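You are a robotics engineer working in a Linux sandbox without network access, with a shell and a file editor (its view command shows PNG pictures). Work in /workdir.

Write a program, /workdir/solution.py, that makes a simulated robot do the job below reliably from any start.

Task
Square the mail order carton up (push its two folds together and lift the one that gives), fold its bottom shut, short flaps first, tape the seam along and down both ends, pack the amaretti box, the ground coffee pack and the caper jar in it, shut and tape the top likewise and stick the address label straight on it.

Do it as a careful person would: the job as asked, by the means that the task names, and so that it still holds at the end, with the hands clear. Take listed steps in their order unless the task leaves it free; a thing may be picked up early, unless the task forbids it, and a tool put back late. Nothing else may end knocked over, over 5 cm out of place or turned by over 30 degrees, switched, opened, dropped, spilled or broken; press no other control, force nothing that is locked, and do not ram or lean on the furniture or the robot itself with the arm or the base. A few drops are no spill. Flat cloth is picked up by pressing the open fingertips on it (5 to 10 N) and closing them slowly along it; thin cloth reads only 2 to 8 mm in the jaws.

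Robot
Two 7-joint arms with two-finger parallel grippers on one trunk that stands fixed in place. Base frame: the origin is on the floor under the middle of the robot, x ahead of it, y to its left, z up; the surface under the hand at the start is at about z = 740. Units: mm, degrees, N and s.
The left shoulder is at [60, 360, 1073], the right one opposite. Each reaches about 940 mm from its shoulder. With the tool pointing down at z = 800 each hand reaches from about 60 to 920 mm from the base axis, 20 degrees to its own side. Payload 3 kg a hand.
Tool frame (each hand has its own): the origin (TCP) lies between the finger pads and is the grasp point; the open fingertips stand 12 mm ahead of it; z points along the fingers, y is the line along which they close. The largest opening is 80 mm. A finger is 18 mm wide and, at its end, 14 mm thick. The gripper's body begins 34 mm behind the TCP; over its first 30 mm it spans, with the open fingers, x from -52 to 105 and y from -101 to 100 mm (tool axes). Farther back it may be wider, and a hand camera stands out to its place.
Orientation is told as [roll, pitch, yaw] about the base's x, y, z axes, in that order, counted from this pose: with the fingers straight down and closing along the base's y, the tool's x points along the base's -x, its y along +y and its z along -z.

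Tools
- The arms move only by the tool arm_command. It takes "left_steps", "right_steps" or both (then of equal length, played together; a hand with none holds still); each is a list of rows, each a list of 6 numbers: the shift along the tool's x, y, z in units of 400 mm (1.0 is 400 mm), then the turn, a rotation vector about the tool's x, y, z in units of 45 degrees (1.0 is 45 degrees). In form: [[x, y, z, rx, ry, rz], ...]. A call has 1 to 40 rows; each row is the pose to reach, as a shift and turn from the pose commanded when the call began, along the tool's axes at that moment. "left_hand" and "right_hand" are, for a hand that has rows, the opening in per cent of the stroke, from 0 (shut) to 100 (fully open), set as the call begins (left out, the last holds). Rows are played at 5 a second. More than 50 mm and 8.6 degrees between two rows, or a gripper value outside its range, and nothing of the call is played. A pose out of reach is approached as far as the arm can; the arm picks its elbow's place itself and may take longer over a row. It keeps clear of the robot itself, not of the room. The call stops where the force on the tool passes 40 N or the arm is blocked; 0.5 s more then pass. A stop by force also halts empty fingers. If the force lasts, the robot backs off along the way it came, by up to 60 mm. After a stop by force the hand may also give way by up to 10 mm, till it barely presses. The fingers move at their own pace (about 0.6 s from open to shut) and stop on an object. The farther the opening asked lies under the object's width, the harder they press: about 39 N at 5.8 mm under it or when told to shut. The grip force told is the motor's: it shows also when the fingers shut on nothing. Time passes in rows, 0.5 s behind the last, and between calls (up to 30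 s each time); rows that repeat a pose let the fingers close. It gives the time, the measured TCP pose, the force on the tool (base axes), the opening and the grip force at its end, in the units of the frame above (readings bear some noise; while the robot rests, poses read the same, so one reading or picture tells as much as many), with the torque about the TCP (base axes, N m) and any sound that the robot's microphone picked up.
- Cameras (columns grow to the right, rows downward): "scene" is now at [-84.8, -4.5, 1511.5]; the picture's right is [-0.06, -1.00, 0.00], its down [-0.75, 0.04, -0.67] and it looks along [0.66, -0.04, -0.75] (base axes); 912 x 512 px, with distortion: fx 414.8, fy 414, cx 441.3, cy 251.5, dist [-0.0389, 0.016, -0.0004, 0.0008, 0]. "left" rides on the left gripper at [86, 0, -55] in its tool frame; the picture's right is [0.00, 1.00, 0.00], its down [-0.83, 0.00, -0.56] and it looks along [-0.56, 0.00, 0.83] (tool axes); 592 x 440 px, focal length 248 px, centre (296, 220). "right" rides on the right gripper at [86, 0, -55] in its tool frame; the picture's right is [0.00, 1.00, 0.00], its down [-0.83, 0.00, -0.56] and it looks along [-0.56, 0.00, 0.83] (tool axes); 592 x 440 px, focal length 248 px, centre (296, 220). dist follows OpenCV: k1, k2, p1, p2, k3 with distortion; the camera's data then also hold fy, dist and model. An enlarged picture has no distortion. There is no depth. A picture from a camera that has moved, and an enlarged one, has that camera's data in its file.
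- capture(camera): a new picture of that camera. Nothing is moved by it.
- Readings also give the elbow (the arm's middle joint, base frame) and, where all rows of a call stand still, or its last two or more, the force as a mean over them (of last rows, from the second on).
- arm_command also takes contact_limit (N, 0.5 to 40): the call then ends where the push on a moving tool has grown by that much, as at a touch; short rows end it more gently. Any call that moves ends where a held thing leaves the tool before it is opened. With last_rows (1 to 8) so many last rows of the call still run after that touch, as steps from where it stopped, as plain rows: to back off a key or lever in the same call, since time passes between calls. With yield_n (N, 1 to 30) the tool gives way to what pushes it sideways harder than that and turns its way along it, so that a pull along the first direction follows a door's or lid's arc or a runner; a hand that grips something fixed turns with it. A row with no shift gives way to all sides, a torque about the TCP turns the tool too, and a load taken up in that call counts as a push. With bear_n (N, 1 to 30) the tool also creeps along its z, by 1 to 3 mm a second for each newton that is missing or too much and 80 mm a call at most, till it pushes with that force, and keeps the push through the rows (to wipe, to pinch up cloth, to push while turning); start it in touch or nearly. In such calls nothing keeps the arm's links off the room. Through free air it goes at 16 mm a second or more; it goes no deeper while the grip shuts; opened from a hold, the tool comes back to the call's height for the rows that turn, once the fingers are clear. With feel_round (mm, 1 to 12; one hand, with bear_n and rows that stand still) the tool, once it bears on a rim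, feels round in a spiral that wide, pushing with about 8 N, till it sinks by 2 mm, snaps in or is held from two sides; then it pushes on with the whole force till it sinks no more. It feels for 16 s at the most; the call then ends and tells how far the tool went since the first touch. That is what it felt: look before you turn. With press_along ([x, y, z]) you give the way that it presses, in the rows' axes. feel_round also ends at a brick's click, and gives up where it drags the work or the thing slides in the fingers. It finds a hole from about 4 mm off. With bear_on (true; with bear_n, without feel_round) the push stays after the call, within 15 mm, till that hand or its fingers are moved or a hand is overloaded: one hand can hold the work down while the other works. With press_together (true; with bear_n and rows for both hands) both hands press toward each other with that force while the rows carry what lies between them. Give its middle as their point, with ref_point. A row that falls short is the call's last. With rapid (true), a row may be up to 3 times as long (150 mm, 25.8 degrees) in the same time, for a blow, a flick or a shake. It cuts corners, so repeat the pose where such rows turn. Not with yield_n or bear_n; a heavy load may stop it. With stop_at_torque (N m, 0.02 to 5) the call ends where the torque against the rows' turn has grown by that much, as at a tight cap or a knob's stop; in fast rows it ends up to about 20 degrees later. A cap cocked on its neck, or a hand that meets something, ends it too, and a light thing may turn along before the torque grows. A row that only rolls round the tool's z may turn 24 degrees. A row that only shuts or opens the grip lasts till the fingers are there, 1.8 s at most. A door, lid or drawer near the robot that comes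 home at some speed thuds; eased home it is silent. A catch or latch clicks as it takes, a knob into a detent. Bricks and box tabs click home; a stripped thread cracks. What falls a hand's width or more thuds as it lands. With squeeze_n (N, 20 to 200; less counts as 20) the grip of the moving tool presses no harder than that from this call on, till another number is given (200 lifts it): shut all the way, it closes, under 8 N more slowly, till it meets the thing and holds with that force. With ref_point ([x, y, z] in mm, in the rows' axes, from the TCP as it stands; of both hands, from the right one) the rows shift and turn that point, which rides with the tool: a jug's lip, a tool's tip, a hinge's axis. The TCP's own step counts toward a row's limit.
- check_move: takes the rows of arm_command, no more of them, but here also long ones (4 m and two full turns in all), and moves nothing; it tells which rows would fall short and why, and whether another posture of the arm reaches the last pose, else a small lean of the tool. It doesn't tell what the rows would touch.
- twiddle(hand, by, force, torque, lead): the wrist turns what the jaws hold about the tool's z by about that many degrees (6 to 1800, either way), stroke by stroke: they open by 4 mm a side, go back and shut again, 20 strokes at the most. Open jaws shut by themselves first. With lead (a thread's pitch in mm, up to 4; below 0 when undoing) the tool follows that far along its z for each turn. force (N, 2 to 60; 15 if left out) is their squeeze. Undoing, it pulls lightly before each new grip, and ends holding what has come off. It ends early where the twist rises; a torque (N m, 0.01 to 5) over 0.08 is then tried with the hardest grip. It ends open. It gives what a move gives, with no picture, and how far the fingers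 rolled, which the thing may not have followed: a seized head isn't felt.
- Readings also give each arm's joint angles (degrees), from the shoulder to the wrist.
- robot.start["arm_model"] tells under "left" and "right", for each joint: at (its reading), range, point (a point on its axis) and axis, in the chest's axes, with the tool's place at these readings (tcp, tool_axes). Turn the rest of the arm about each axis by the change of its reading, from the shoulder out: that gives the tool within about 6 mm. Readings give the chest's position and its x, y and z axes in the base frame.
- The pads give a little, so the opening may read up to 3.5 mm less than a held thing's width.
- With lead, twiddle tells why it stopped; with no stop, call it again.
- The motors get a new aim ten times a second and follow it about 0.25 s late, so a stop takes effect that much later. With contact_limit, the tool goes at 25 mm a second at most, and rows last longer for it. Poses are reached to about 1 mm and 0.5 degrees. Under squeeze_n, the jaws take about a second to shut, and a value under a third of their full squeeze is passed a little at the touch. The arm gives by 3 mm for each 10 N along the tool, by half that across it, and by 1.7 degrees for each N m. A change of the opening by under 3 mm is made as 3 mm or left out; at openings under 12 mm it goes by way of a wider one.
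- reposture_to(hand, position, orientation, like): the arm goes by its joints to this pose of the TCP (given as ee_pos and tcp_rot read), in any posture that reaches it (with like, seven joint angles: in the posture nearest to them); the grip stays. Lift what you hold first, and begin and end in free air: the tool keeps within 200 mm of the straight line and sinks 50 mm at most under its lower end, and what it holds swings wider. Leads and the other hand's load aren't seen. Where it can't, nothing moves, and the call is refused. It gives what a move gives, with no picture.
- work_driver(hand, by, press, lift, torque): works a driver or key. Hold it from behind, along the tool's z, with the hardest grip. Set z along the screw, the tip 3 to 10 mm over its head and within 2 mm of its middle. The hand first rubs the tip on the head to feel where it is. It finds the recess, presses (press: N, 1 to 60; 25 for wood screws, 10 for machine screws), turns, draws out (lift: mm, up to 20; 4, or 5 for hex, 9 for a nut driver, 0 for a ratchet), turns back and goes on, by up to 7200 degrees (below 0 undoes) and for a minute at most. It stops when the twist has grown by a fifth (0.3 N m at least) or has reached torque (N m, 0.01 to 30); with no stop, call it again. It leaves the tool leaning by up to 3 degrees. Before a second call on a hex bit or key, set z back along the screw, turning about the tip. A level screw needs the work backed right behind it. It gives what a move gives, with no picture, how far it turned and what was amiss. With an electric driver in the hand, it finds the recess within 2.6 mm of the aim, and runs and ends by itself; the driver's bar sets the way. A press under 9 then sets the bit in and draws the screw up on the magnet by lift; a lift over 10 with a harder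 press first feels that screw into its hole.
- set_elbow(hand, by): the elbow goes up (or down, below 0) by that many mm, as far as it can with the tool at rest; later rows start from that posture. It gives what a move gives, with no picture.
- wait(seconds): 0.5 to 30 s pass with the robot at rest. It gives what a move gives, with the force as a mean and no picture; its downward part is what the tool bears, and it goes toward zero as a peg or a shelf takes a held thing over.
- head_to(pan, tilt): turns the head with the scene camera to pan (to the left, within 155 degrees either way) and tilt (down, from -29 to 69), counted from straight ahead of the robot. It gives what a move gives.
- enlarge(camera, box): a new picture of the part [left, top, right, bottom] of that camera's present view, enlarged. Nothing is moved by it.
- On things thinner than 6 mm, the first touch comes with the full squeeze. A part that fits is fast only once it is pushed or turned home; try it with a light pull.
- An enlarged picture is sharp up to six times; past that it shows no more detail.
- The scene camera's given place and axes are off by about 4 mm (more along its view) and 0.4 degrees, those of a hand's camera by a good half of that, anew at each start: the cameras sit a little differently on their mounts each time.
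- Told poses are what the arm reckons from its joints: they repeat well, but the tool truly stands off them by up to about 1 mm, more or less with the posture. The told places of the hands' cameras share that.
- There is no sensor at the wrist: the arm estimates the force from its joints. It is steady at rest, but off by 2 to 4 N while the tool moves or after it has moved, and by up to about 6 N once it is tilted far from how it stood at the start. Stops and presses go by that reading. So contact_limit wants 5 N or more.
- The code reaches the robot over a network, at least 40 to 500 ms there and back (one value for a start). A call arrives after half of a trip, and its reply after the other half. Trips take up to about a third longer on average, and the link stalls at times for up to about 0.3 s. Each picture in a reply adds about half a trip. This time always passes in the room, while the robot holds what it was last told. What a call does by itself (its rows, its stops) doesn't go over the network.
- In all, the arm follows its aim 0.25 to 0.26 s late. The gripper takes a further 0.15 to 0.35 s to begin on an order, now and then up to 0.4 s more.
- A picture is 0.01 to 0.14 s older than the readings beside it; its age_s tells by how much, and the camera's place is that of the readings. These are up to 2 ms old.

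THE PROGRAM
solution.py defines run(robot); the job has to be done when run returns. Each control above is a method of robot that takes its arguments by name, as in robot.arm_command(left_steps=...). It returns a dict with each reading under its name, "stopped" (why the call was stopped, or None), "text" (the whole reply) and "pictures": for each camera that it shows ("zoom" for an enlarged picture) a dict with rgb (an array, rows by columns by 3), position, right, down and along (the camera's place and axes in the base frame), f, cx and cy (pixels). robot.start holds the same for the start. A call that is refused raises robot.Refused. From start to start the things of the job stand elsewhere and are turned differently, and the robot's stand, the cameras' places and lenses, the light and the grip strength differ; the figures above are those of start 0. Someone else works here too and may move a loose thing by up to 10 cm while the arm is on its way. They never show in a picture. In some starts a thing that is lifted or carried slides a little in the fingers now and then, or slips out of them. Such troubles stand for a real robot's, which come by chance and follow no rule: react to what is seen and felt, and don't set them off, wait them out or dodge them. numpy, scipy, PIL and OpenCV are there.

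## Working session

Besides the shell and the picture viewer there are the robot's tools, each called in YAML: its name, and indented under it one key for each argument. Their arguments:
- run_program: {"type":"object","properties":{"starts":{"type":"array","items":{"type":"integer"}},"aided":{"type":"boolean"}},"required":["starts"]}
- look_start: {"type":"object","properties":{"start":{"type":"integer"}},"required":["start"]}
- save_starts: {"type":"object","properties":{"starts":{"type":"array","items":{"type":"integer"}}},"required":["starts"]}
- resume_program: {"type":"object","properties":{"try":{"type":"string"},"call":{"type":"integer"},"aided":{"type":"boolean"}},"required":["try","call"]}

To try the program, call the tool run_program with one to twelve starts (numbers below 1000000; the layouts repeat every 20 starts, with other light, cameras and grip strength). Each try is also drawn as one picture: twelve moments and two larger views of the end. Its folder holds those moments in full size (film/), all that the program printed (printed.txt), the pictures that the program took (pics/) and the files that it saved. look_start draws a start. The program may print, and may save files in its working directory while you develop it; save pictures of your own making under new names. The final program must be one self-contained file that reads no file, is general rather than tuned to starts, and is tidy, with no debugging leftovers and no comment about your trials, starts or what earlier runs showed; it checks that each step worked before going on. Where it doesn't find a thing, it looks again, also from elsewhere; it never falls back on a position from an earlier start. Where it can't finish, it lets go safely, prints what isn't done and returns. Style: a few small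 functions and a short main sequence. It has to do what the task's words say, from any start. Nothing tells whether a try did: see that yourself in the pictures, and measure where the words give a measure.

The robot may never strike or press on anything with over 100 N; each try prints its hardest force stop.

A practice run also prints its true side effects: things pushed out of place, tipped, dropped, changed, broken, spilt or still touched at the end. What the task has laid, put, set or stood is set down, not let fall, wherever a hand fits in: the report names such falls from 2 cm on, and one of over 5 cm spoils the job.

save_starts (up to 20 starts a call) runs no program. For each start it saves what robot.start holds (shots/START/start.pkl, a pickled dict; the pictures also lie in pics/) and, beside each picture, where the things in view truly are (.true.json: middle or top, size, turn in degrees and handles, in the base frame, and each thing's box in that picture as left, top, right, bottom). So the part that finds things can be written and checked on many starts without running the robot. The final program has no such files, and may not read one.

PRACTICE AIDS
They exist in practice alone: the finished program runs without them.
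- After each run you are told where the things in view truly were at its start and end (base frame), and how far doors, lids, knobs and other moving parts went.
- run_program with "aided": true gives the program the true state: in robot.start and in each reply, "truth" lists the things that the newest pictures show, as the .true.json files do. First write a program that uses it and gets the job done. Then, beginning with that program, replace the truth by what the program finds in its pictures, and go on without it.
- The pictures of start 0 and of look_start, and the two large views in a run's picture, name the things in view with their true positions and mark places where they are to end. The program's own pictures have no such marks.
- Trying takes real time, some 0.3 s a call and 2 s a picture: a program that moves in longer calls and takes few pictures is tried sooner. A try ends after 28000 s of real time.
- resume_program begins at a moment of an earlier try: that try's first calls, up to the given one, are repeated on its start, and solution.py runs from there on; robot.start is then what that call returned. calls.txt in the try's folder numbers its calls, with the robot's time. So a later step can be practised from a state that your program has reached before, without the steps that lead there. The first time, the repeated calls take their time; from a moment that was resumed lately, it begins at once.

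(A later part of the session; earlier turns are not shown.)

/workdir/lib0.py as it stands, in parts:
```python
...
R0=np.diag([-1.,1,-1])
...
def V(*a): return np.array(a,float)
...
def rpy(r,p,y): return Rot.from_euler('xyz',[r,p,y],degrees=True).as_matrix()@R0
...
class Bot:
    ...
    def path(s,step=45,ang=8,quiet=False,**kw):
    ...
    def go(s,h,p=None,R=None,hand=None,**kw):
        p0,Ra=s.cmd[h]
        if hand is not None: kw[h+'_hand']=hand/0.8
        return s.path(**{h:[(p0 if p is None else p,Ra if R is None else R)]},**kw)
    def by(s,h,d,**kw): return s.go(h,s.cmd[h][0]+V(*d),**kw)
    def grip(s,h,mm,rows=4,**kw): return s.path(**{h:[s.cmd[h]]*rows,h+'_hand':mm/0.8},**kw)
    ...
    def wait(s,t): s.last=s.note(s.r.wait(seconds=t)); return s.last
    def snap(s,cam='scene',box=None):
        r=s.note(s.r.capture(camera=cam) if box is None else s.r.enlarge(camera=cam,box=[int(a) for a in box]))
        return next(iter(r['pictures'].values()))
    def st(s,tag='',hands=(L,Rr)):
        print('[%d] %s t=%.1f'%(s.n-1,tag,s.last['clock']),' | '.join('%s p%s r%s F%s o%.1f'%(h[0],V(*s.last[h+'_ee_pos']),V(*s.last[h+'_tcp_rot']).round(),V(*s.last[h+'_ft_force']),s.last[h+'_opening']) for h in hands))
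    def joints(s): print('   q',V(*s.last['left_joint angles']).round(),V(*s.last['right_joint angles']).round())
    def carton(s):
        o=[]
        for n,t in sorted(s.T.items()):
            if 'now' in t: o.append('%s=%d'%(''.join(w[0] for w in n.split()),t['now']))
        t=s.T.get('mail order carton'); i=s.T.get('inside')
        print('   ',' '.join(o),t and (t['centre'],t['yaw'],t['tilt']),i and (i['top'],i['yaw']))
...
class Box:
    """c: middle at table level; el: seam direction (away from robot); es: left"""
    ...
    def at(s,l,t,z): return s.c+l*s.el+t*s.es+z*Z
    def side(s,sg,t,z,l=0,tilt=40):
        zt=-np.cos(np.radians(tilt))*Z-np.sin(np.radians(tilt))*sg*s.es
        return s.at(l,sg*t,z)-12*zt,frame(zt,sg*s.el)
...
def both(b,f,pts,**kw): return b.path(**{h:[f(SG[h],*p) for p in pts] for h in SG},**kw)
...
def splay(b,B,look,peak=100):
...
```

View /workdir/v/lay.png

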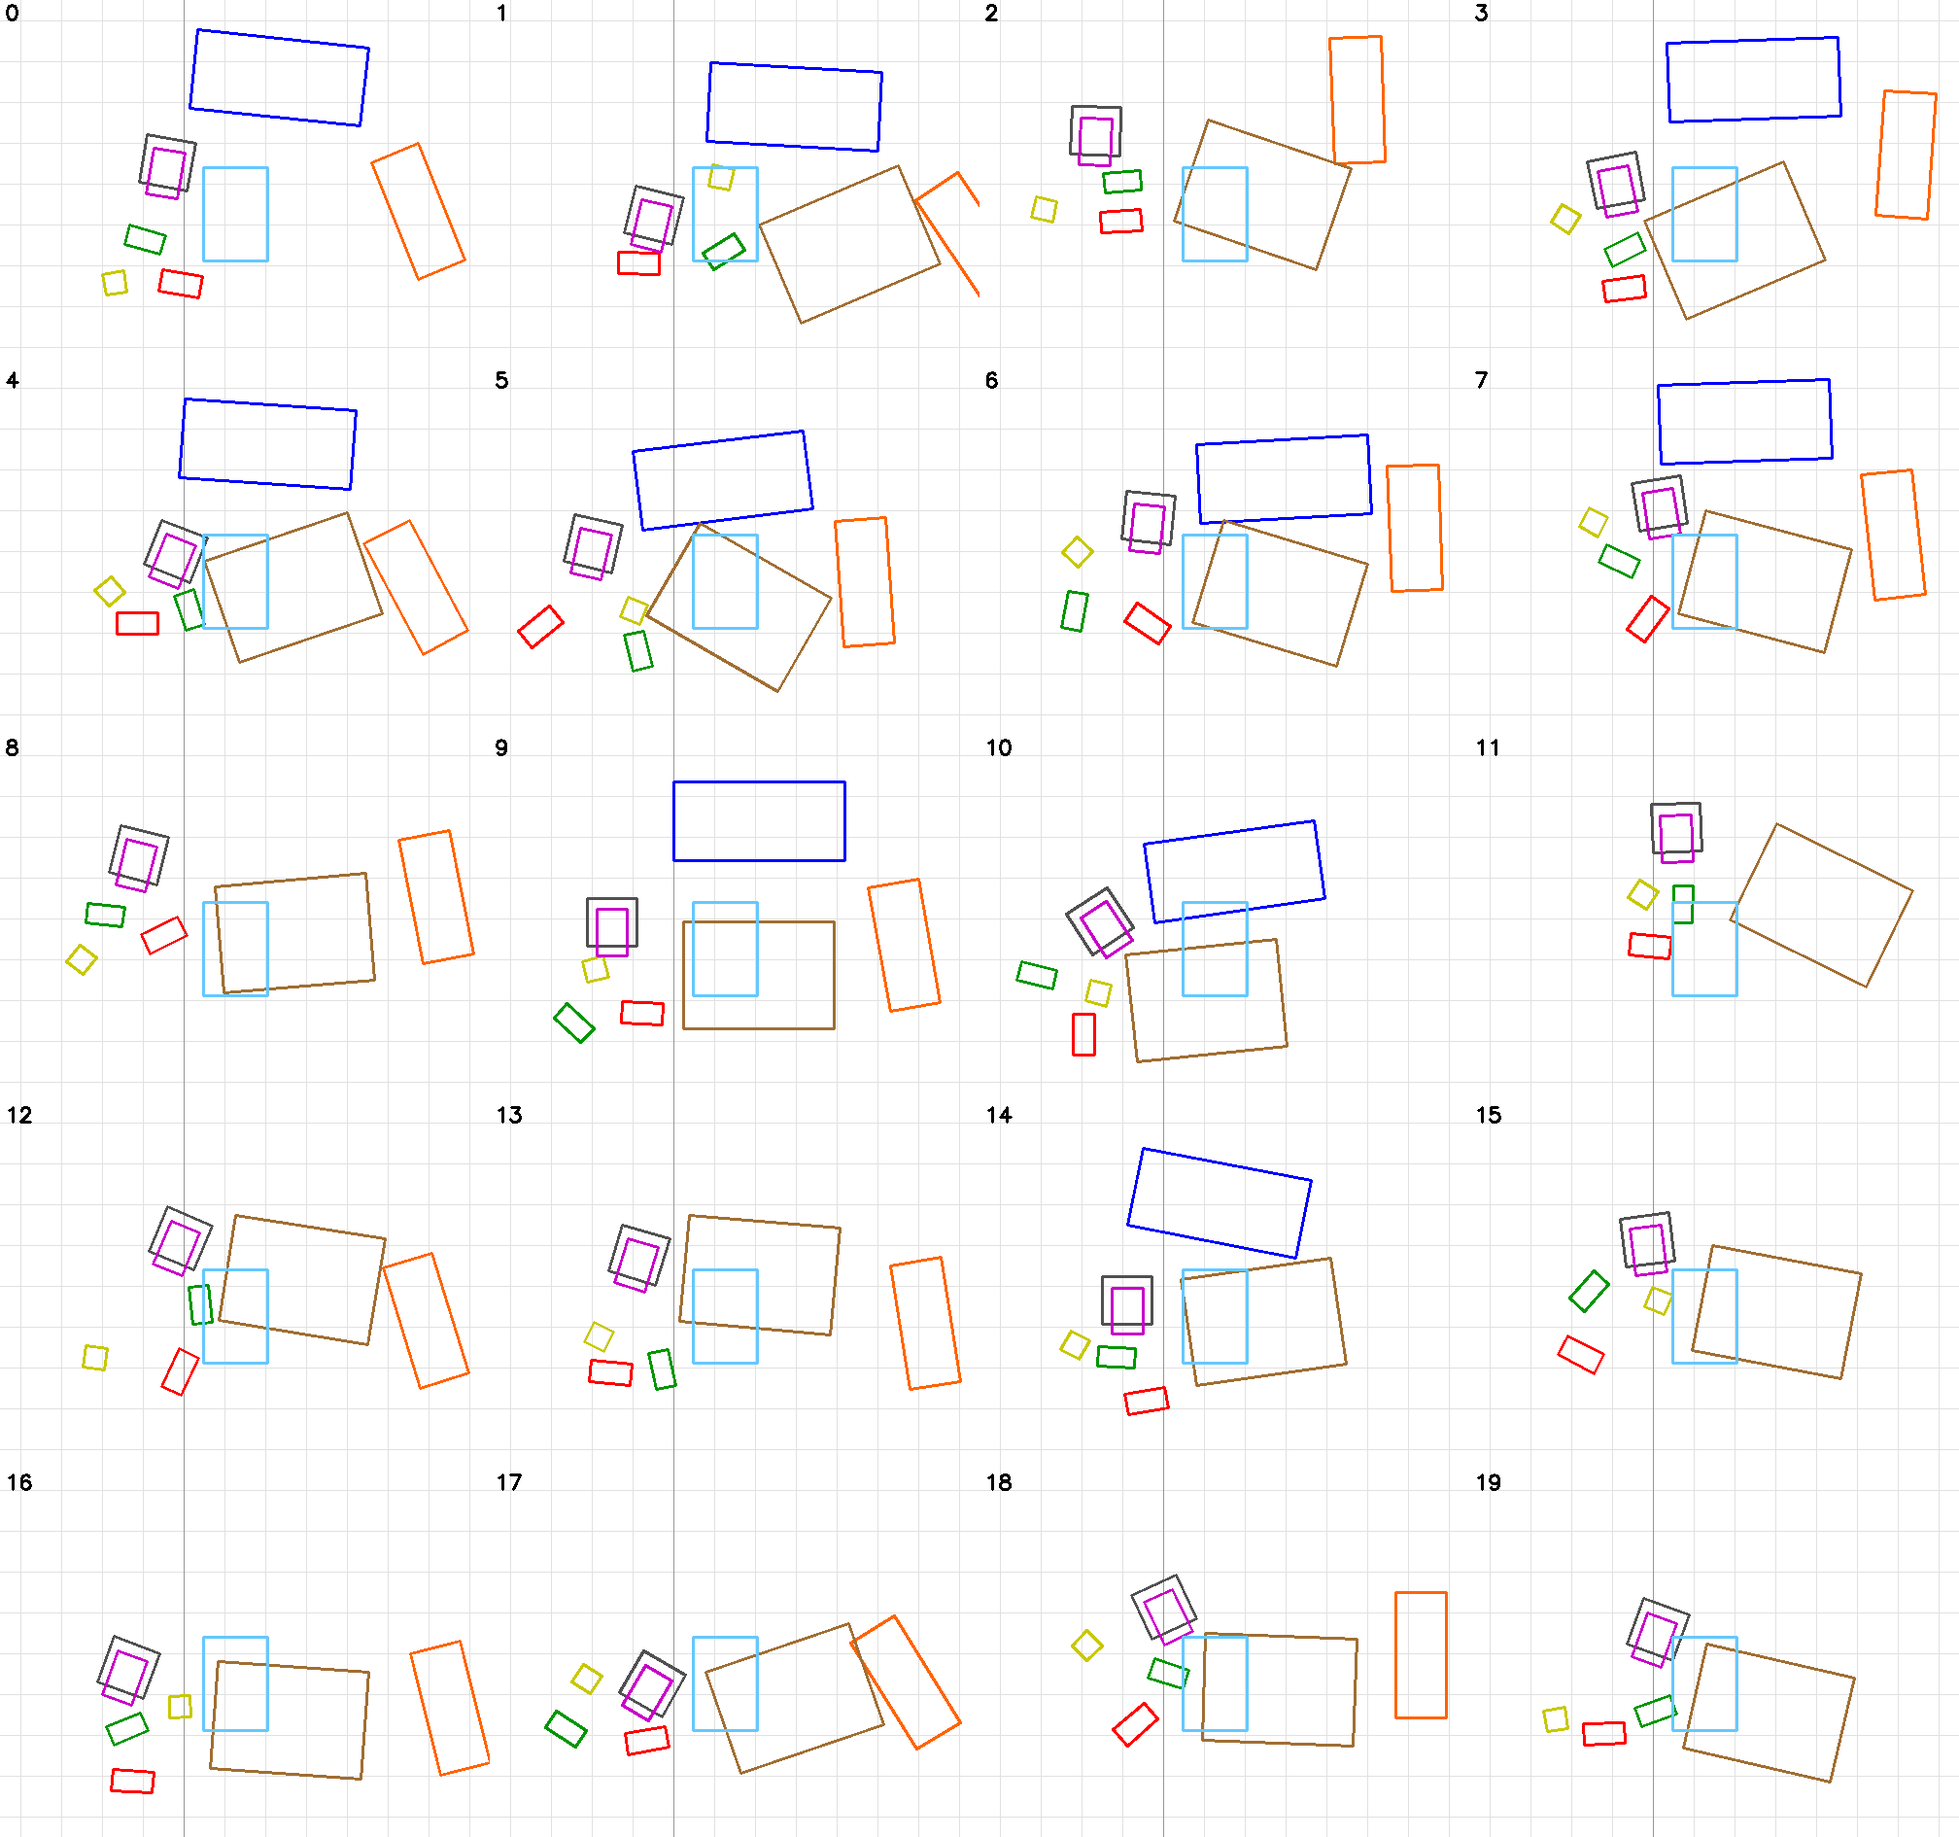

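View /workdir/runs/034_start9/film.png

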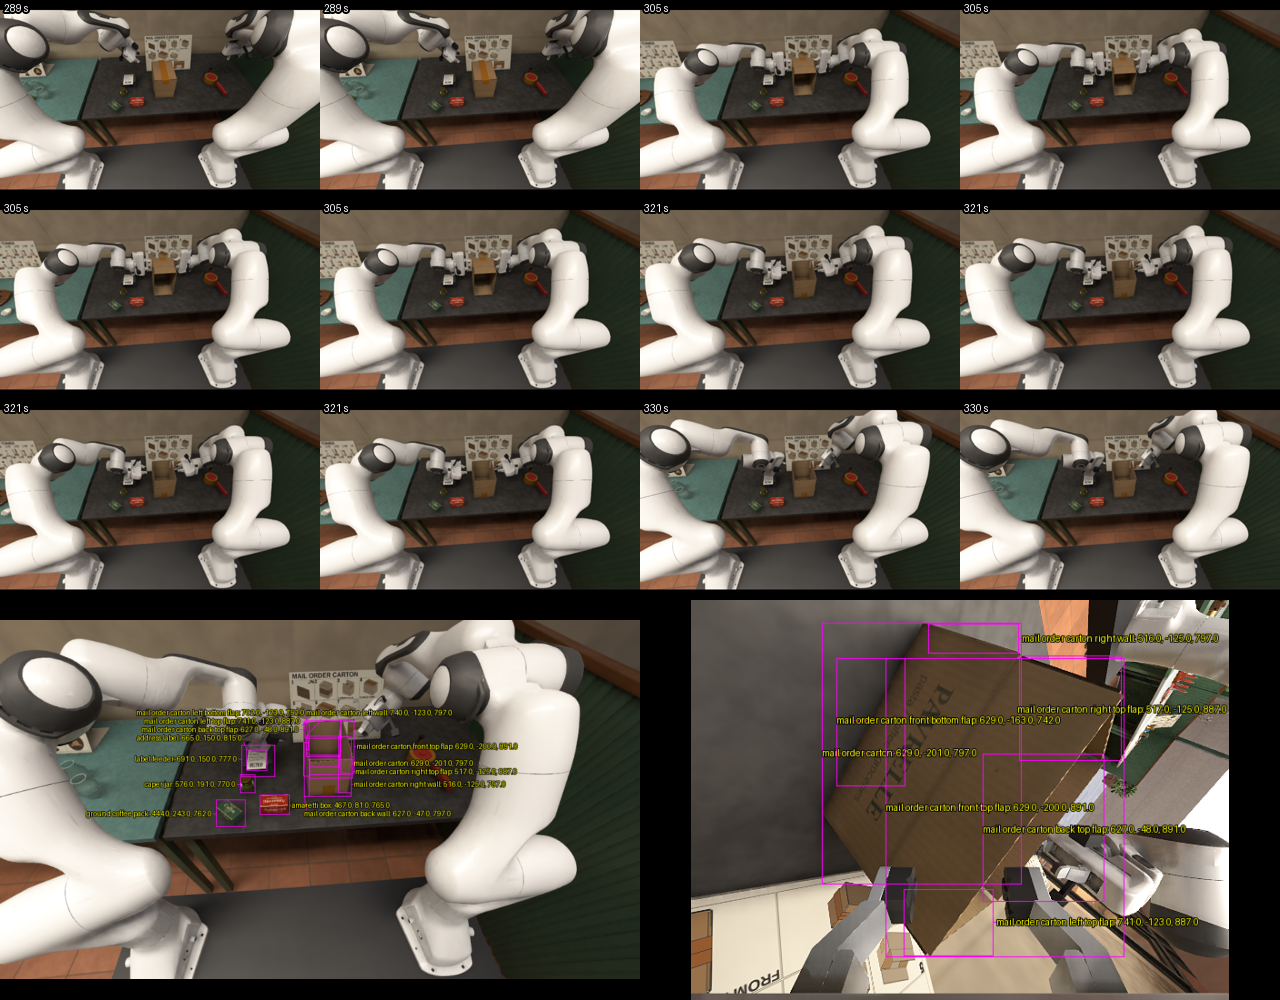

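```bash
cd /workdir; cat lib0.py - > solution.py <<'E'
def run(robot):
    b=Bot(robot)
    def look(tag=''): b.st(tag); b.snap('scene',(330,110,610,330)); b.carton()
    B=Box((628,-124),1)
    b.path(left=[(B.at(30,170,230),b.cmd[L][1]),(B.at(0,230,300),R0)],right=[(B.at(30,-170,230),b.cmd[Rr][1]),(B.at(0,-230,300),R0)]); b.joints()
    both(b,lambda sg:B.side(sg,170,260,tilt=25),[()]); b.joints()
    splay(b,B,look,110)
    for n in ('amaretti box','ground coffee pack','caper jar','address label','label feeder'): print(b.T.get(n))
E
```

```text
(no output)
```

resume_program:
  try: "034_start9"
  call: 228
  aided: true

```text
start 9: the program ran to its end; ended at 342 s after 11 calls; force stops 0; side effects: none; picture: runs/035_start9/film.png
truly, at the start (base frame, mm): mail order carton middle [560.0, -135.0, 742.0], turned -90.0 degrees; amaretti box middle [468.0, 77.0, 765.0], turned 88.0 degrees; mail order carton inside top [510.0, -135.0, 818.0], turned -90.0 degrees; ground coffee pack middle [444.0, 243.0, 762.0], turned -133.0 degrees; caper jar middle [576.0, 191.0, 770.0], turned 104.0 degrees; address label middle [665.0, 150.0, 815.0], turned -90.0 degrees; label feeder middle [691.0, 150.0, 777.0], turned -90.0 degrees; mail order carton back bottom flap middle [466.0, -285.0, 751.0], turned to 0.0 degrees (shut 90.0, open 0.0); mail order carton back wall middle [560.0, -285.0, 751.0], turned to 178.0 degrees (shut 90.0, open 0.0); mail order carton front bottom flap middle [466.0, -135.0, 742.0], turned to 0.0 degrees (shut 90.0, open 0.0); mail order carton left bottom flap middle [470.0, -100.0, 748.0], turned to 0.0 degrees (shut 90.0, open 0.0); mail order carton left wall middle [560.0, -100.0, 748.0], turned to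 2.0 degrees (shut 90.0, open 0.0); mail order carton back top flap middle [654.0, -285.0, 751.0], turned to 0.0 degrees (shut 90.0, open 0.0); mail order carton front top flap middle [654.0, -135.0, 742.0], turned to 0.0 degrees (shut 90.0, open 0.0); mail order carton left top flap middle [650.0, -100.0, 748.0], turned to 0.0 degrees (shut 90.0, open 0.0)
truly, at the end (base frame, mm): mail order carton middle [629.0, -201.0, 797.0], turned -179.0 degrees; amaretti box middle [467.0, 81.0, 765.0], turned 89.0 degrees; ground coffee pack middle [444.0, 243.0, 762.0], turned -133.0 degrees; caper jar middle [576.0, 191.0, 770.0], turned 104.0 degrees; address label middle [665.0, 150.0, 815.0], turned -90.0 degrees; mail order carton front top flap middle [629.0, -232.0, 874.0], turned to -55.9 degrees (shut 90.0, open 0.0); mail order carton back top flap middle [625.0, -15.0, 874.0], turned to -55.9 degrees (shut 90.0, open 0.0); mail order carton right top flap middle [516.0, -126.0, 887.0], turned to 1.1 degrees (shut 90.0, open 0.0); mail order carton left top flap middle [740.0, -122.0, 887.0], turned to -1.2 degrees (shut 90.0, open 0.0); mail order carton back wall middle [626.0, -47.0, 797.0], turned to 90.3 degrees (shut 90.0, open 0.0); mail order carton left wall middle [739.0, -122.0, 797.0], turned to 89.7 degrees (shut 90.0, open 0.0); mail order carton right wall middle [516.0, -125.0, 797.0], turned to 89.7 degrees (shut 90.0, open 0.0); mail order carton front bottom flap middle [628.0, -162.0, 742.0], turned to 90.5 degrees (shut 90.0, open 0.0); mail order carton back bottom flap middle [626.0, -85.0, 742.0], turned to 90.6 degrees (shut 90.0, open 0.0); label feeder middle [691.0, 150.0, 777.0], turned -90.0 degrees; mail order carton left bottom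 flap middle [702.0, -123.0, 752.0], turned to 99.1 degrees (shut 90.0, open 0.0)
truly, parts that move: mail order carton back bottom flap turns from 90 (shut) to 0 (open) degrees: 0 at the start, 0 to 90.6 on the way, 90.6 at the end; mail order carton back wall turns from 90 (shut) to 0 (open) degrees: 178 at the start, 90.3 to 178 on the way, 90.3 at the end; mail order carton front bottom flap turns from 90 (shut) to 0 (open) degrees: 0 at the start, 0 to 90.6 on the way, 90.5 at the end; mail order carton left bottom flap turns from 90 (shut) to 0 (open) degrees: 0 at the start, 0 to 102.3 on the way, 99.1 at the end; mail order carton left wall turns from 90 (shut) to 0 (open) degrees: 2 at the start, 2 to 89.7 on the way, 89.7 at the end; mail order carton back top flap turns from 90 (shut) to 0 (open) degrees: 0 at the start, -108.7 to 1.4 on the way, -55.9 at the end; mail order carton front top flap turns from 90 (shut) to 0 (open) degrees: 0 at the start, -108.7 to 0.8 on the way, -55.9 at the end; mail order carton left top flap turns from 90 (shut) to 0 (open) degrees: 0 at the start, -1.3 to 0 on the way, -1.2 at the end
   q [ -4.  15.  31. 106.  -9.  61.  30.] [ 16.   6. -16. 116.   2.  58.  -1.]
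   q [-24.  24.  52. 112.   6.  42. -69.] [   8.    9.   -9.  118.   32.   58. -110.]
[4] in t=332.0 l p[627.  -67.  921.3] r[  0. -25. -89.] F[0.  0.4 0.3] o39.9 | r p[ 629.2 -180.9  921.2] r[ -0. -25.  91.] F[-0.2  1.4 -0.4] o39.9
    bbf=90 btf=0 bw=90 fbf=90 ftf=0 lbf=99 ltf=-1 lw=89 rbf=95 rtf=1 rw=89 ([629.0, -201.0, 797.0], -179.0, 90) None
[6] 50 t=335.4 l p[626.   -5.6 910.6] r[  0. -25. -89.] F[-0.6 -3.6  4.9] o39.9 | r p[ 630.2 -242.   910.3] r[ -0. -25.  91.] F[-1.7  5.6  3.8] o39.9
    bbf=90 btf=-47 bw=90 fbf=90 ftf=-48 lbf=99 ltf=-1 lw=89 rbf=95 rtf=1 rw=89 ([629.0, -200.0, 797.0], -179.0, 90) None
[8] peak t=338.6 l p[626.7  12.7 848.5] r[  0. -25. -89.] F[-1.2 -1.6  5.7] o40.2 | r p[ 630.8 -260.3  848.2] r[ -0. -25.  91.] F[-3.6  3.7  4.1] o40.2
    bbf=90 btf=-108 bw=90 fbf=90 ftf=-108 lbf=99 ltf=-1 lw=89 rbf=95 rtf=1 rw=89 ([629.0, -200.0, 797.0], -179.0, 90) None
[10] free t=342.2 l p[626.6   2.  993.1] r[  0. -25. -89.] F[-1.   0.1 -0.6] o39.9 | r p[ 630.  -248.9  993.2] r[ -0. -25.  91.] F[-1.5  1.3 -2.1] o39.9
    bbf=90 btf=-55 bw=90 fbf=90 ftf=-55 lbf=99 ltf=-1 lw=89 rbf=95 rtf=1 rw=89 ([629.0, -201.0, 797.0], -179.0, 90) None
{'name': 'amaretti box', 'centre': [467.0, 81.0, 765.0], 'size': [100.0, 52.0, 50.0], 'yaw': 89.0, 'tilt': 0, 'foot_top_z': [740.0, 790.0]}
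{'name': 'ground coffee pack', 'centre': [444.0, 243.0, 762.0], 'size': [90.0, 48.0, 45.0], 'yaw': -133.0, 'tilt': 0, 'foot_top_z': [740.0, 785.0]}
{'name': 'caper jar', 'centre': [576.0, 191.0, 770.0], 'size': [52.0, 52.0, 60.0], 'yaw': 104.0, 'tilt': 0, 'foot_top_z': [740.0, 800.0]}
{'name': 'address label', 'centre': [665.0, 150.0, 815.0], 'size': [76.0, 114.0, 0.0], 'yaw': -90.0, 'tilt': 0, 'foot_top_z': [814.0, 816.0]}
{'name': 'label feeder', 'centre': [691.0, 150.0, 777.0], 'size': [120.0, 118.0, 75.0], 'yaw': -90.0, 'tilt': 0, 'foot_top_z': [740.0, 815.0]}
```

```bash
cd /workdir; cat lib0.py - > solution.py <<'E'
def run(robot):
    b=Bot(robot)
    def look(tag=''): b.st(tag,[L]); b.snap('scene',(330,110,610,330)); b.carton()
    B=Box((628,-124),1)
    b.go(Rr,B.at(-50,-380,330),R0)
    b.go(L,B.at(-50,230,300),rpy(0,0,-90))
    def pack(c,h,w,yaw,l,t,yaw2,z,d=10):
        p=V(c[0],c[1],740+h+12-d); R=rpy(0,0,yaw)
        b.path(left=[(V(*p[:2],1000),rpy(0,0,(yaw-90)/2)),(V(*p[:2],900),R)],left_hand=95); b.go(L,p+15*Z); b.go(L,p,step=8); b.wait(.5); b.st('at',[L])
        b.grip(L,0,8,squeeze_n=20); b.by(L,(0,0,30),step=10); b.wait(.5); b.st('held',[L]); w=b.last['left_opening']
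        q=B.at(l,t,z-740); R2=rpy(0,0,yaw2+B.yaw)
        b.path(left=[(V(*p[:2],1020),R),(V(*q[:2],1020),R2),(V(*q[:2],880),R2)]); look('over')
        b.go(L,q,step=6); b.wait(.5); look('down'); b.snap(L)
        b.grip(L,w+8,5); b.go(L,V(*q[:2],880),step=12);b.go(L,V(*q[:2],1020)); look('out'); b.joints()
    pack((467,81),50,52,-91,-53,-15,-180,821)
    b.go(L,B.at(-50,230,300),rpy(0,0,-90))
    pack((444,243),45,48,47,53,-15,0,821)
    pack((576,191),60,52,0,0,44,-270+360,810) if 0 else None
    for n in ('amaretti box','ground coffee pack','caper jar'): print(b.T.get(n))
E
```

```text
(no output)
```

resume_program:
  try: "035_start9"
  call: 238
  aided: true

```text
start 9: the program ran to its end; ended at 411 s after 37 calls; force stops 0; side effects: ground coffee pack was let fall 3 cm into its place; picture: runs/036_start9/film.png
truly, at the start (base frame, mm): mail order carton middle [560.0, -135.0, 742.0], turned -90.0 degrees; amaretti box middle [468.0, 77.0, 765.0], turned 88.0 degrees; mail order carton inside top [510.0, -135.0, 818.0], turned -90.0 degrees; ground coffee pack middle [444.0, 243.0, 762.0], turned -133.0 degrees; caper jar middle [576.0, 191.0, 770.0], turned 104.0 degrees; address label middle [665.0, 150.0, 815.0], turned -90.0 degrees; label feeder middle [691.0, 150.0, 777.0], turned -90.0 degrees; mail order carton back bottom flap middle [466.0, -285.0, 751.0], turned to 0.0 degrees (shut 90.0, open 0.0); mail order carton back wall middle [560.0, -285.0, 751.0], turned to 178.0 degrees (shut 90.0, open 0.0); mail order carton front bottom flap middle [466.0, -135.0, 742.0], turned to 0.0 degrees (shut 90.0, open 0.0); mail order carton left bottom flap middle [470.0, -100.0, 748.0], turned to 0.0 degrees (shut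 90.0, open 0.0); mail order carton left wall middle [560.0, -100.0, 748.0], turned to 2.0 degrees (shut 90.0, open 0.0); mail order carton back top flap middle [654.0, -285.0, 751.0], turned to 0.0 degrees (shut 90.0, open 0.0); mail order carton front top flap middle [654.0, -135.0, 742.0], turned to 0.0 degrees (shut 90.0, open 0.0); mail order carton left top flap middle [650.0, -100.0, 748.0], turned to 0.0 degrees (shut 90.0, open 0.0)
truly, at the end (base frame, mm): mail order carton middle [629.0, -201.0, 797.0], turned -179.0 degrees; amaretti box middle [577.0, -143.0, 774.0], turned 0.0 degrees; ground coffee pack middle [682.0, -141.0, 771.0], turned -175.0 degrees; address label middle [665.0, 150.0, 815.0], turned -90.0 degrees; mail order carton left top flap middle [740.0, -123.0, 887.0], turned to -1.2 degrees (shut 90.0, open 0.0); mail order carton front top flap middle [630.0, -233.0, 874.0], turned to -55.9 degrees (shut 90.0, open 0.0); mail order carton back top flap middle [625.0, -16.0, 875.0], turned to -55.8 degrees (shut 90.0, open 0.0); mail order carton right top flap middle [516.0, -126.0, 887.0], turned to 1.1 degrees (shut 90.0, open 0.0); mail order carton left wall middle [739.0, -123.0, 797.0], turned to 89.7 degrees (shut 90.0, open 0.0); mail order carton back wall middle [626.0, -48.0, 797.0], turned to 90.3 degrees (shut 90.0, open 0.0); mail order carton left bottom flap middle [701.0, -123.0, 746.0], turned to 91.2 degrees (shut 90.0, open 0.0); mail order carton right wall middle [516.0, -126.0, 797.0], turned to 89.7 degrees (shut 90.0, open 0.0); mail order carton front bottom flap middle [628.0, -163.0, 742.0], turned to 90.4 degrees (shut 90.0, open 0.0); mail order carton back bottom flap middle [627.0, -86.0, 742.0], turned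 to 90.4 degrees (shut 90.0, open 0.0); mail order carton right bottom flap middle [554.0, -126.0, 746.0], turned to 91.3 degrees (shut 90.0, open 0.0); red tape gun middle [634.0, -565.0, 769.0], turned 10.0 degrees
truly, parts that move: mail order carton back bottom flap turns from 90 (shut) to 0 (open) degrees: 0 at the start, 0 to 90.6 on the way, 90.4 at the end; mail order carton back wall turns from 90 (shut) to 0 (open) degrees: 178 at the start, 90.3 to 178 on the way, 90.3 at the end; mail order carton front bottom flap turns from 90 (shut) to 0 (open) degrees: 0 at the start, 0 to 90.5 on the way, 90.4 at the end; mail order carton left bottom flap turns from 90 (shut) to 0 (open) degrees: 0 at the start, 0 to 99.2 on the way, 91.2 at the end; mail order carton left wall turns from 90 (shut) to 0 (open) degrees: 2 at the start, 2 to 89.7 on the way, 89.7 at the end; mail order carton back top flap turns from 90 (shut) to 0 (open) degrees: 0 at the start, -108.7 to 0.7 on the way, -55.8 at the end; mail order carton front top flap turns from 90 (shut) to 0 (open) degrees: 0 at the start, -108.7 to 0.8 on the way, -55.9 at the end; mail order carton left top flap turns from 90 (shut) to 0 (open) degrees: 0 at the start, -1.2 to 0 on the way, -1.2 at the end
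[6] at t=352.0 l p[466.6  80.2 792.1] r[  0.   0. -91.] F[-1.7  0.1  1.2] o75.9
[9] held t=357.8 l p[465.9  80.2 822.1] r[  0.  -0. -91.] F[-0.3  0.2 -2.3] o47.7
[10] over t=362.4 l p[ 574.8 -140.6  879.5] r[   0.   -0. -179.] F[-1.6  0.9 -1. ] o47.7
    bbf=90 btf=-55 bw=90 ftf=-55 lbf=99 ltf=-1 lw=89 rtf=1 rw=89 ([629.0, -201.0, 797.0], -179.0, 90) None
[13] down t=366.4 l p[ 575.6 -141.3  823.7] r[   1.   -0. -179.] F[-2.9 -1.3  5.4] o47.7
    bbf=90 btf=-55 bw=90 ftf=-81 lbf=99 ltf=-1 lw=89 rtf=1 rw=89 ([629.0, -201.0, 797.0], -179.0, 90) None
[18] out t=373.4 l p[ 575.3 -140.8 1019.3] r[   0.    0. -179.] F[-0.9  0.5  0.8] o55.5
    bbf=90 btf=-55 bw=90 fbf=90 ftf=-55 lbf=99 ltf=-1 lw=89 rbf=92 rtf=1 rw=89 ([629.0, -201.0, 797.0], -179.0, 90) ([628.0, -124.0, 748.0], -179.0)
   q [  10.   44.   51.   77.  -34.   74. -118.] [  2.  -0. -18. 119.  -0.  62. -15.]
[24] at t=385.3 l p[443.  242.6 786.9] r[ 0.  0. 47.] F[-0.6  0.6  1. ] o75.6
[27] held t=391.0 l p[443.1 242.5 817.3] r[ 0.  0. 47.] F[-1.4  0.3 -0.5] o47.1
  resync left [ 681.3 -138.1  880. ] [ 676.8 -133.8 1019.9] 0.8
[28] over t=396.3 l p[ 676.8 -133.8 1019.9] r[ 0. -0.  2.] F[-0.9  0.3 -0.9] o47.1
    bbf=90 btf=-55 bw=90 fbf=90 ftf=-55 lbf=99 ltf=-1 lw=89 rbf=92 rtf=1 rw=89 ([629.0, -201.0, 797.0], -179.0, 90) ([628.0, -124.0, 748.0], -179.0)
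[31] down t=405.0 l p[ 681.4 -138.8  823.3] r[-1.  0.  2.] F[-1.1 -0.6  4.6] o47.1
    bbf=90 btf=-55 bw=90 fbf=90 ftf=-82 lbf=99 ltf=-1 lw=89 rbf=91 rtf=1 rw=89 ([629.0, -201.0, 797.0], -179.0, 90) ([628.0, -124.0, 748.0], -179.0)
  resync left [ 681.3 -138.1 1020. ] [ 679.4 -138.   998.1] 0.1
[36] out t=411.0 l p[ 679.4 -138.   998.1] r[-0. -0.  2.] F[-1.1  0.   0.1] o54.9
    bbf=90 btf=-55 bw=90 fbf=90 ftf=-55 lbf=91 ltf=-1 lw=89 rbf=91 rtf=1 rw=89 ([629.0, -201.0, 797.0], -179.0, 90) ([628.0, -124.0, 748.0], -179.0)
   q [ 32.  68.  30.  23. -28.  91.  45.] [  2.  -0. -18. 119.  -0.  62. -15.]
{'name': 'amaretti box', 'centre': [577.0, -143.0, 774.0], 'size': [100.0, 52.0, 50.0], 'yaw': 0.0, 'tilt': 1, 'foot_top_z': [748.0, 800.0]}
{'name': 'ground coffee pack', 'centre': [682.0, -141.0, 771.0], 'size': [90.0, 48.0, 45.0], 'yaw': -175.0, 'tilt': 1, 'foot_top_z': [748.0, 795.0]}
{'name': 'caper jar', 'centre': [576.0, 191.0, 770.0], 'size': [52.0, 52.0, 60.0], 'yaw': 104.0, 'tilt': 0, 'foot_top_z': [740.0, 800.0]}
```

```bash
cd /workdir
cat lib0.py - > solution.py <<'E'
def run(robot):
    b=Bot(robot)
    def look(tag='',h=(L,Rr)): b.st(tag,h); b.snap('scene',(330,110,610,330)); b.carton()
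    B=Box((628,-124),1)
    b.go(Rr,B.at(-50,-380,330),R0)
    b.go(L,B.at(-50,230,300),rpy(0,0,-90))
    def pack(c,h,yaw,l,t,yaw2,z,d=8):
        p=V(c[0],c[1],740+h+12-d); R=rpy(0,0,yaw)
        b.path(left=[(V(*p[:2],970),rpy(0,0,(yaw-90)/2)),(V(*p[:2],900),R)],left_hand=95); b.go(L,p+15*Z); b.go(L,p,step=8)
        b.grip(L,0,8,squeeze_n=20); b.by(L,(0,0,30),step=10); b.wait(.5); b.st('held',[L]); w=b.last['left_opening']
        q=B.at(l,t,z-740); R2=rpy(0,0,yaw2+B.yaw)
        b.path(left=[(V(*p[:2],970),R),(V(q[0],q[1]+150,970),R2),(V(*q[:2],970),R2),(V(*q[:2],880),R2)])
        b.go(L,q,step=6); b.wait(.5); look('down',[L])
        b.grip(L,w+8,5); b.go(L,V(*q[:2],880),step=12);b.go(L,V(*q[:2],970)); b.go(L,B.at(-50,230,240),rpy(0,0,-90))
    pack((467,81),50,-91,-53,15,-180,817)
    pack((444,243),45,47,53,15,0,817)
    pack((576,191),60,-90,0,-43,-90,809,12)
    look('packed')
    for n in ('amaretti box','ground coffee pack','caper jar'): print(b.T.get(n))
    def P(sg,l,z,t=15,tilt=17):
        p,R=B.side(sg,t,108+z,-sg*l,tilt); return p-sg*54*B.el,R
    both(b,P,[(135,130,120)],left_hand=100,right_hand=100); both(b,P,[(135,110),(130,42)],step=20); look('out'); b.joints()
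    both(b,P,[(90,46),(70,31)],step=6); look('half')
    both(b,P,[(62,10),(62,-5)],step=6); look('down'); b.joints()
    both(b,P,[(62,30),(90,100),(90,130,150)],step=20); look('free')
E
```

```text
(no output)
```

resume_program:
  try: "035_start9"
  call: 238
  aided: true

```text
start 9: the program ran to its end; ended at 446 s after 54 calls; force stops 2, the hardest at 73 N; side effects: ground coffee pack was let fall 2 cm into its place; picture: runs/037_start9/film.png
truly, at the start (base frame, mm): mail order carton middle [560.0, -135.0, 742.0], turned -90.0 degrees; amaretti box middle [468.0, 77.0, 765.0], turned 88.0 degrees; mail order carton inside top [510.0, -135.0, 818.0], turned -90.0 degrees; ground coffee pack middle [444.0, 243.0, 762.0], turned -133.0 degrees; caper jar middle [576.0, 191.0, 770.0], turned 104.0 degrees; address label middle [665.0, 150.0, 815.0], turned -90.0 degrees; label feeder middle [691.0, 150.0, 777.0], turned -90.0 degrees; mail order carton back bottom flap middle [466.0, -285.0, 751.0], turned to 0.0 degrees (shut 90.0, open 0.0); mail order carton back wall middle [560.0, -285.0, 751.0], turned to 178.0 degrees (shut 90.0, open 0.0); mail order carton front bottom flap middle [466.0, -135.0, 742.0], turned to 0.0 degrees (shut 90.0, open 0.0); mail order carton left bottom flap middle [470.0, -100.0, 748.0], turned to 0.0 degrees (shut 90.0, open 0.0); mail order carton left wall middle [560.0, -100.0, 748.0], turned to 2.0 degrees (shut 90.0, open 0.0); mail order carton back top flap middle [654.0, -285.0, 751.0], turned to 0.0 degrees (shut 90.0, open 0.0); mail order carton front top flap middle [654.0, -135.0, 742.0], turned to 0.0 degrees (shut 90.0, open 0.0); mail order carton left top flap middle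 [650.0, -100.0, 748.0], turned to 0.0 degrees (shut 90.0, open 0.0)
truly, at the end (base frame, mm): mail order carton middle [625.0, -202.0, 797.0], turned 178.0 degrees; amaretti box middle [576.0, -109.0, 772.0], turned -1.0 degrees; ground coffee pack middle [680.0, -111.0, 770.0], turned 174.0 degrees; caper jar middle [606.0, 249.0, 770.0], turned 103.0 degrees; address label middle [665.0, 150.0, 815.0], turned -90.0 degrees; mail order carton back top flap middle [630.0, -17.0, 874.0], turned to -55.9 degrees (shut 90.0, open 0.0); mail order carton front top flap middle [624.0, -234.0, 875.0], turned to -55.8 degrees (shut 90.0, open 0.0); mail order carton left top flap middle [709.0, -128.0, 873.0], turned to 50.8 degrees (shut 90.0, open 0.0); mail order carton right top flap middle [545.0, -123.0, 873.0], turned to 51.2 degrees (shut 90.0, open 0.0); carton leaflet middle [939.0, -210.0, 873.0], turned -90.0 degrees; mail order carton left wall middle [739.0, -129.0, 797.0], turned to 89.7 degrees (shut 90.0, open 0.0); mail order carton right wall middle [515.0, -122.0, 797.0], turned to 89.7 degrees (shut 90.0, open 0.0); mail order carton back wall middle [629.0, -49.0, 797.0], turned to 90.3 degrees (shut 90.0, open 0.0); mail order carton left bottom flap middle [701.0, -128.0, 746.0], turned to 90.0 degrees (shut 90.0, open 0.0); mail order carton back bottom flap middle [628.0, -87.0, 742.0], turned to 90.3 degrees (shut 90.0, open 0.0); label feeder middle [691.0, 150.0, 777.0], turned -90.0 degrees
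truly, parts that move: mail order carton back bottom flap turns from 90 (shut) to 0 (open) degrees: 0 at the start, 0 to 90.6 on the way, 90.3 at the end; mail order carton back wall turns from 90 (shut) to 0 (open) degrees: 178 at the start, 90.3 to 178 on the way, 90.3 at the end; mail order carton front bottom flap turns from 90 (shut) to 0 (open) degrees: 0 at the start, 0 to 90.5 on the way, 90.3 at the end; mail order carton left bottom flap turns from 90 (shut) to 0 (open) degrees: 0 at the start, 0 to 99.1 on the way, 90 at the end; mail order carton left wall turns from 90 (shut) to 0 (open) degrees: 2 at the start, 2 to 89.7 on the way, 89.7 at the end; mail order carton back top flap turns from 90 (shut) to 0 (open) degrees: 0 at the start, -87.6 to 0 on the way, -55.9 at the end; mail order carton front top flap turns from 90 (shut) to 0 (open) degrees: 0 at the start, -78 to 0 on the way, -55.8 at the end; mail order carton left top flap turns from 90 (shut) to 0 (open) degrees: 0 at the start, -1.2 to 101.2 on the way, 50.8 at the end
gs are from after the stop); the commanded pose is now the measured one
  resync left [576. 191. 800.] [578.  190.4 825.1] 2.9
  [33] stopped in row 4 (left hand): the force on the tool passed its limit at 55 N (the readings are from after the stop); the commanded pose is now the measured one
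[36] held t=415.6 l p[577.8 190.4 854.7] r[  2.  -1. -90.] F[-1.5  0.4 -0.5] o0.0
[39] down t=423.2 l p[ 628.3 -168.4  812.3] r[ -0.  -1. -89.] F[-0.9 -1.8  9.5] o0.0
    bbf=90 btf=-55 bw=90 fbf=90 ftf=-78 lbf=90 ltf=-1 lw=89 rtf=1 rw=89 ([630.0, -201.0, 797.0], -179.0, 90) None
[44] packed t=431.2 l p[575.9 104.8 979.1] r[ -1.   0. -90.] F[-1.6 -0.8  1.5] o8.1 | r p[ 584.5 -504.8 1069.5] r[ 0.  0. -0.] F[-0.8 -0.6 -0.1] o39.9
    bbf=90 btf=-55 bw=90 fbf=90 ftf=-55 lbf=90 ltf=-1 lw=89 rtf=1 rw=89 ([630.0, -201.0, 797.0], -179.0, 90) None
{'name': 'amaretti box', 'centre': [576.0, -110.0, 772.0], 'size': [100.0, 52.0, 50.0], 'yaw': 2.0, 'tilt': 0, 'foot_top_z': [747.0, 798.0]}
{'name': 'ground coffee pack', 'centre': [680.0, -107.0, 770.0], 'size': [90.0, 48.0, 45.0], 'yaw': 177.0, 'tilt': 0, 'foot_top_z': [747.0, 792.0]}
{'name': 'caper jar', 'centre': [606.0, 249.0, 770.0], 'size': [52.0, 52.0, 60.0], 'yaw': 103.0, 'tilt': 0, 'foot_top_z': [740.0, 800.0]}
[47] out t=437.1 l p[ 444.1 -108.8  903.3] r[ -1. -17. -89.] F[-0.3  0.8  1.6] o79.8 | r p[ 812.2 -139.   901.3] r[  0. -17.  91.] F[0.2 0.8 0.2] o80.1
    bbf=90 btf=-55 bw=90 fbf=90 ftf=-55 lbf=90 ltf=-1 lw=89 rtf=1 rw=89 ([630.0, -201.0, 797.0], -179.0, 90) None
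   q [-10.  37.  59. 122. -38.  30. -17.] [  9.  54.   6.  63.  14.  61. -84.]
[49] half t=440.3 l p[ 502.7 -107.8  891.4] r[ -1. -17. -89.] F[-6.4  1.2  1.6] o78.9 | r p[ 753.7 -141.8  891.7] r[ -0. -17.  91.] F[ 4.8 -1.2  1.3] o79.2
    bbf=90 btf=-55 bw=90 fbf=90 ftf=-55 lbf=90 ltf=55 lw=89 rtf=57 rw=89 ([625.0, -202.0, 797.0], 178.0, 90) None
[51] down t=442.5 l p[ 511.8 -107.4  857.8] r[ -0. -17. -89.] F[-3.  -1.6  5.2] o79.5 | r p[ 744.7 -141.2  858.1] r[  0. -17.  91.] F[-0.2  1.6  6.5] o79.8
    bbf=90 btf=-55 bw=90 fbf=90 ftf=-55 lbf=90 ltf=101 lw=89 rtf=101 rw=89 ([625.0, -202.0, 797.0], 178.0, 90) None
   q [ -6.  47.  51. 111. -42.  32. -22.] [ 10.  43.   6.  88.  17.  46. -88.]
[53] free t=445.9 l p[483.5  27.6 990.7] r[ -1. -17. -89.] F[-0.3 -1.4  0. ] o79.8 | r p[ 774.3 -275.3  988.9] r[  0. -17.  91.] F[-1.3 -1.1 -1.6] o80.1
    bbf=90 btf=-55 bw=90 fbf=90 ftf=-55 lbf=90 ltf=50 lw=89 rtf=51 rw=89 ([625.0, -202.0, 797.0], 178.0, 90) None
```

```bash
cd /workdir; head -20 runs/037_start9/printed.txt | cut -c1-260; ls runs/037_start9/film runs/037_start9/pics | head -50; grep -h -A3 '"caper jar"' runs/037_start9/pics/*.json | head; sed -n 236,300p runs/037_start9/calls.txt | tr '\n' ';'
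```

```text
[8] held t=356.4 l p[466.7  80.5 824.3] r[ -0.  -0. -91.] F[-1.8  0.1  0.2] o47.7
[11] down t=365.1 l p[ 574.9 -111.5  821.9] r[   0.    0. -179.] F[-2.5  3.7  9.4] o47.7
    bbf=90 btf=-87 bw=90 fbf=90 ftf=-56 lbf=99 ltf=-1 lw=89 rtf=1 rw=89 ([629.0, -202.0, 797.0], -179.0, 90) None
[22] held t=386.9 l p[443.5 242.3 818.8] r[ 0.  0. 47.] F[-1.7 -0.9 -0.3] o47.1
[25] down t=395.1 l p[ 681.5 -108.1  821.4] r[ 0. -0.  1.] F[-1.6  3.   8.1] o47.1
    bbf=90 btf=-87 bw=90 fbf=90 ftf=-55 lbf=99 ltf=-1 lw=89 rtf=1 rw=89 ([630.0, -201.0, 797.0], -179.0, 90) None
  resync left [576. 191. 815.] [576.6 190.8 827.4] 0.3
  [32] stopped in row 2 (left hand): the force on the tool passed its limit at 73 N (the readings are from after the stop); the commanded pose is now the measured one
  resync left [576. 191. 800.] [578.  190.4 825.1] 2.9
  [33] stopped in row 4 (left hand): the force on the tool passed its limit at 55 N (the readings are from after the stop); the commanded pose is now the measured one
[36] held t=415.6 l p[577.8 190.4 854.7] r[  2.  -1. -90.] F[-1.5  0.4 -0.5] o0.0
[39] down t=423.2 l p[ 628.3 -168.4  812.3] r[ -0.  -1. -89.] F[-0.9 -1.8  9.5] o0.0
    bbf=90 btf=-55 bw=90 fbf=90 ftf=-78 lbf=90 ltf=-1 lw=89 rtf=1 rw=89 ([630.0, -201.0, 797.0], -179.0, 90) None
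[44] packed t=431.2 l p[575.9 104.8 979.1] r[ -1.   0. -90.] F[-1.6 -0.8  1.5] o8.1 | r p[ 584.5 -504.8 1069.5] r[ 0.  0. -0.] F[-0.8 -0.6 -0.1] o39.9
    bbf=90 btf=-55 bw=90 fbf=90 ftf=-55 lbf=90 ltf=-1 lw=89 rtf=1 rw=89 ([630.0, -201.0, 797.0], -179.0, 90) None
{'name': 'amaretti box', 'centre': [576.0, -110.0, 772.0], 'size': [100.0, 52.0, 50.0], 'yaw': 2.0, 'tilt': 0, 'foot_top_z': [747.0, 798.0]}
{'name': 'ground coffee pack', 'centre': [680.0, -107.0, 770.0], 'size': [90.0, 48.0, 45.0], 'yaw': 177.0, 'tilt': 0, 'foot_top_z': [747.0, 792.0]}
{'name': 'caper jar', 'centre': [606.0, 249.0, 770.0], 'size': [52.0, 52.0, 60.0], 'yaw': 103.0, 'tilt': 0, 'foot_top_z': [740.0, 800.0]}
[47] out t=437.1 l p[ 444.1 -108.8  903.3] r[ -1. -17. -89.] F[-0.3  0.8  1.6] o79.8 | r p[ 812.2 -139.   901.3] r[  0. -17.  91.] F[0.2 0.8 0.2] o80.1
    bbf=90 btf=-55 bw=90 fbf=90 ftf=-55 lbf=90 ltf=-1 lw=89 rtf=1 rw=89 ([630.0, -201.0, 797.0], -179.0, 90) None
runs/037_start9/film:
00_339s.png
01_339s.png
02_361s.png
03_361s.png
04_381s.png
05_381s.png
06_404s.png
07_404s.png
08_426s.png
09_426s.png
10_446s.png
11_446s.png

runs/037_start9/pics:
308_zoom.json
308_zoom.png
323_zoom.json
323_zoom.png
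338_zoom.json
338_zoom.png
344_zoom.json
344_zoom.png
347_zoom.json
347_zoom.png
349_zoom.json
349_zoom.png
351_zoom.json
351_zoom.png
353_zoom.json
353_zoom.png
236 338.6 s arm_command;237 338.7 s enlarge;238 342.2 s arm_command;239 345.2 s arm_command;240 346.7 s arm_command;241 348.3 s arm_command;242 349.5 s arm_command;243 350.6 s arm_command;244 354.0 s arm_command;245 355.3 s arm_command;246 356.4 s wait;247 361.2 s arm_command;248 364.0 s arm_command;249 365.1 s wait;250 365.2 s enlarge;251 368.7 s arm_command;252 370.6 s arm_command;253 371.6 s arm_command;254 374.6 s arm_command;255 378.9 s arm_command;256 380.1 s arm_command;257 381.1 s arm_command;258 384.5 s arm_command;259 385.8 s arm_command;260 386.9 s wait;261 391.2 s arm_command;262 394.0 s arm_command;263 395.1 s wait;264 395.3 s enlarge;265 398.2 s arm_command;266 400.1 s arm_command;267 401.1 s arm_command;268 404.3 s arm_command;269 405.7 s arm_command;270 406.9 s arm_command;271 408.3 s arm_command;272 413.1 s arm_command;273 414.5 s arm_command;274 415.6 s wait;275 419.1 s arm_command;276 422.1 s arm_command;277 423.2 s wait;278 423.4 s enlarge;279 426.3 s arm_command;280 428.1 s arm_command;281 429.2 s arm_command;282 431.2 s arm_command;283 431.3 s enlarge;284 434.5 s arm_command;285 437.1 s arm_command;286 437.2 s enlarge;287 440.3 s arm_command;288 440.4 s enlarge;289 442.5 s arm_command;290 442.6 s enlarge;291 445.9 s arm_command;292 446.0 s enlarge;
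```

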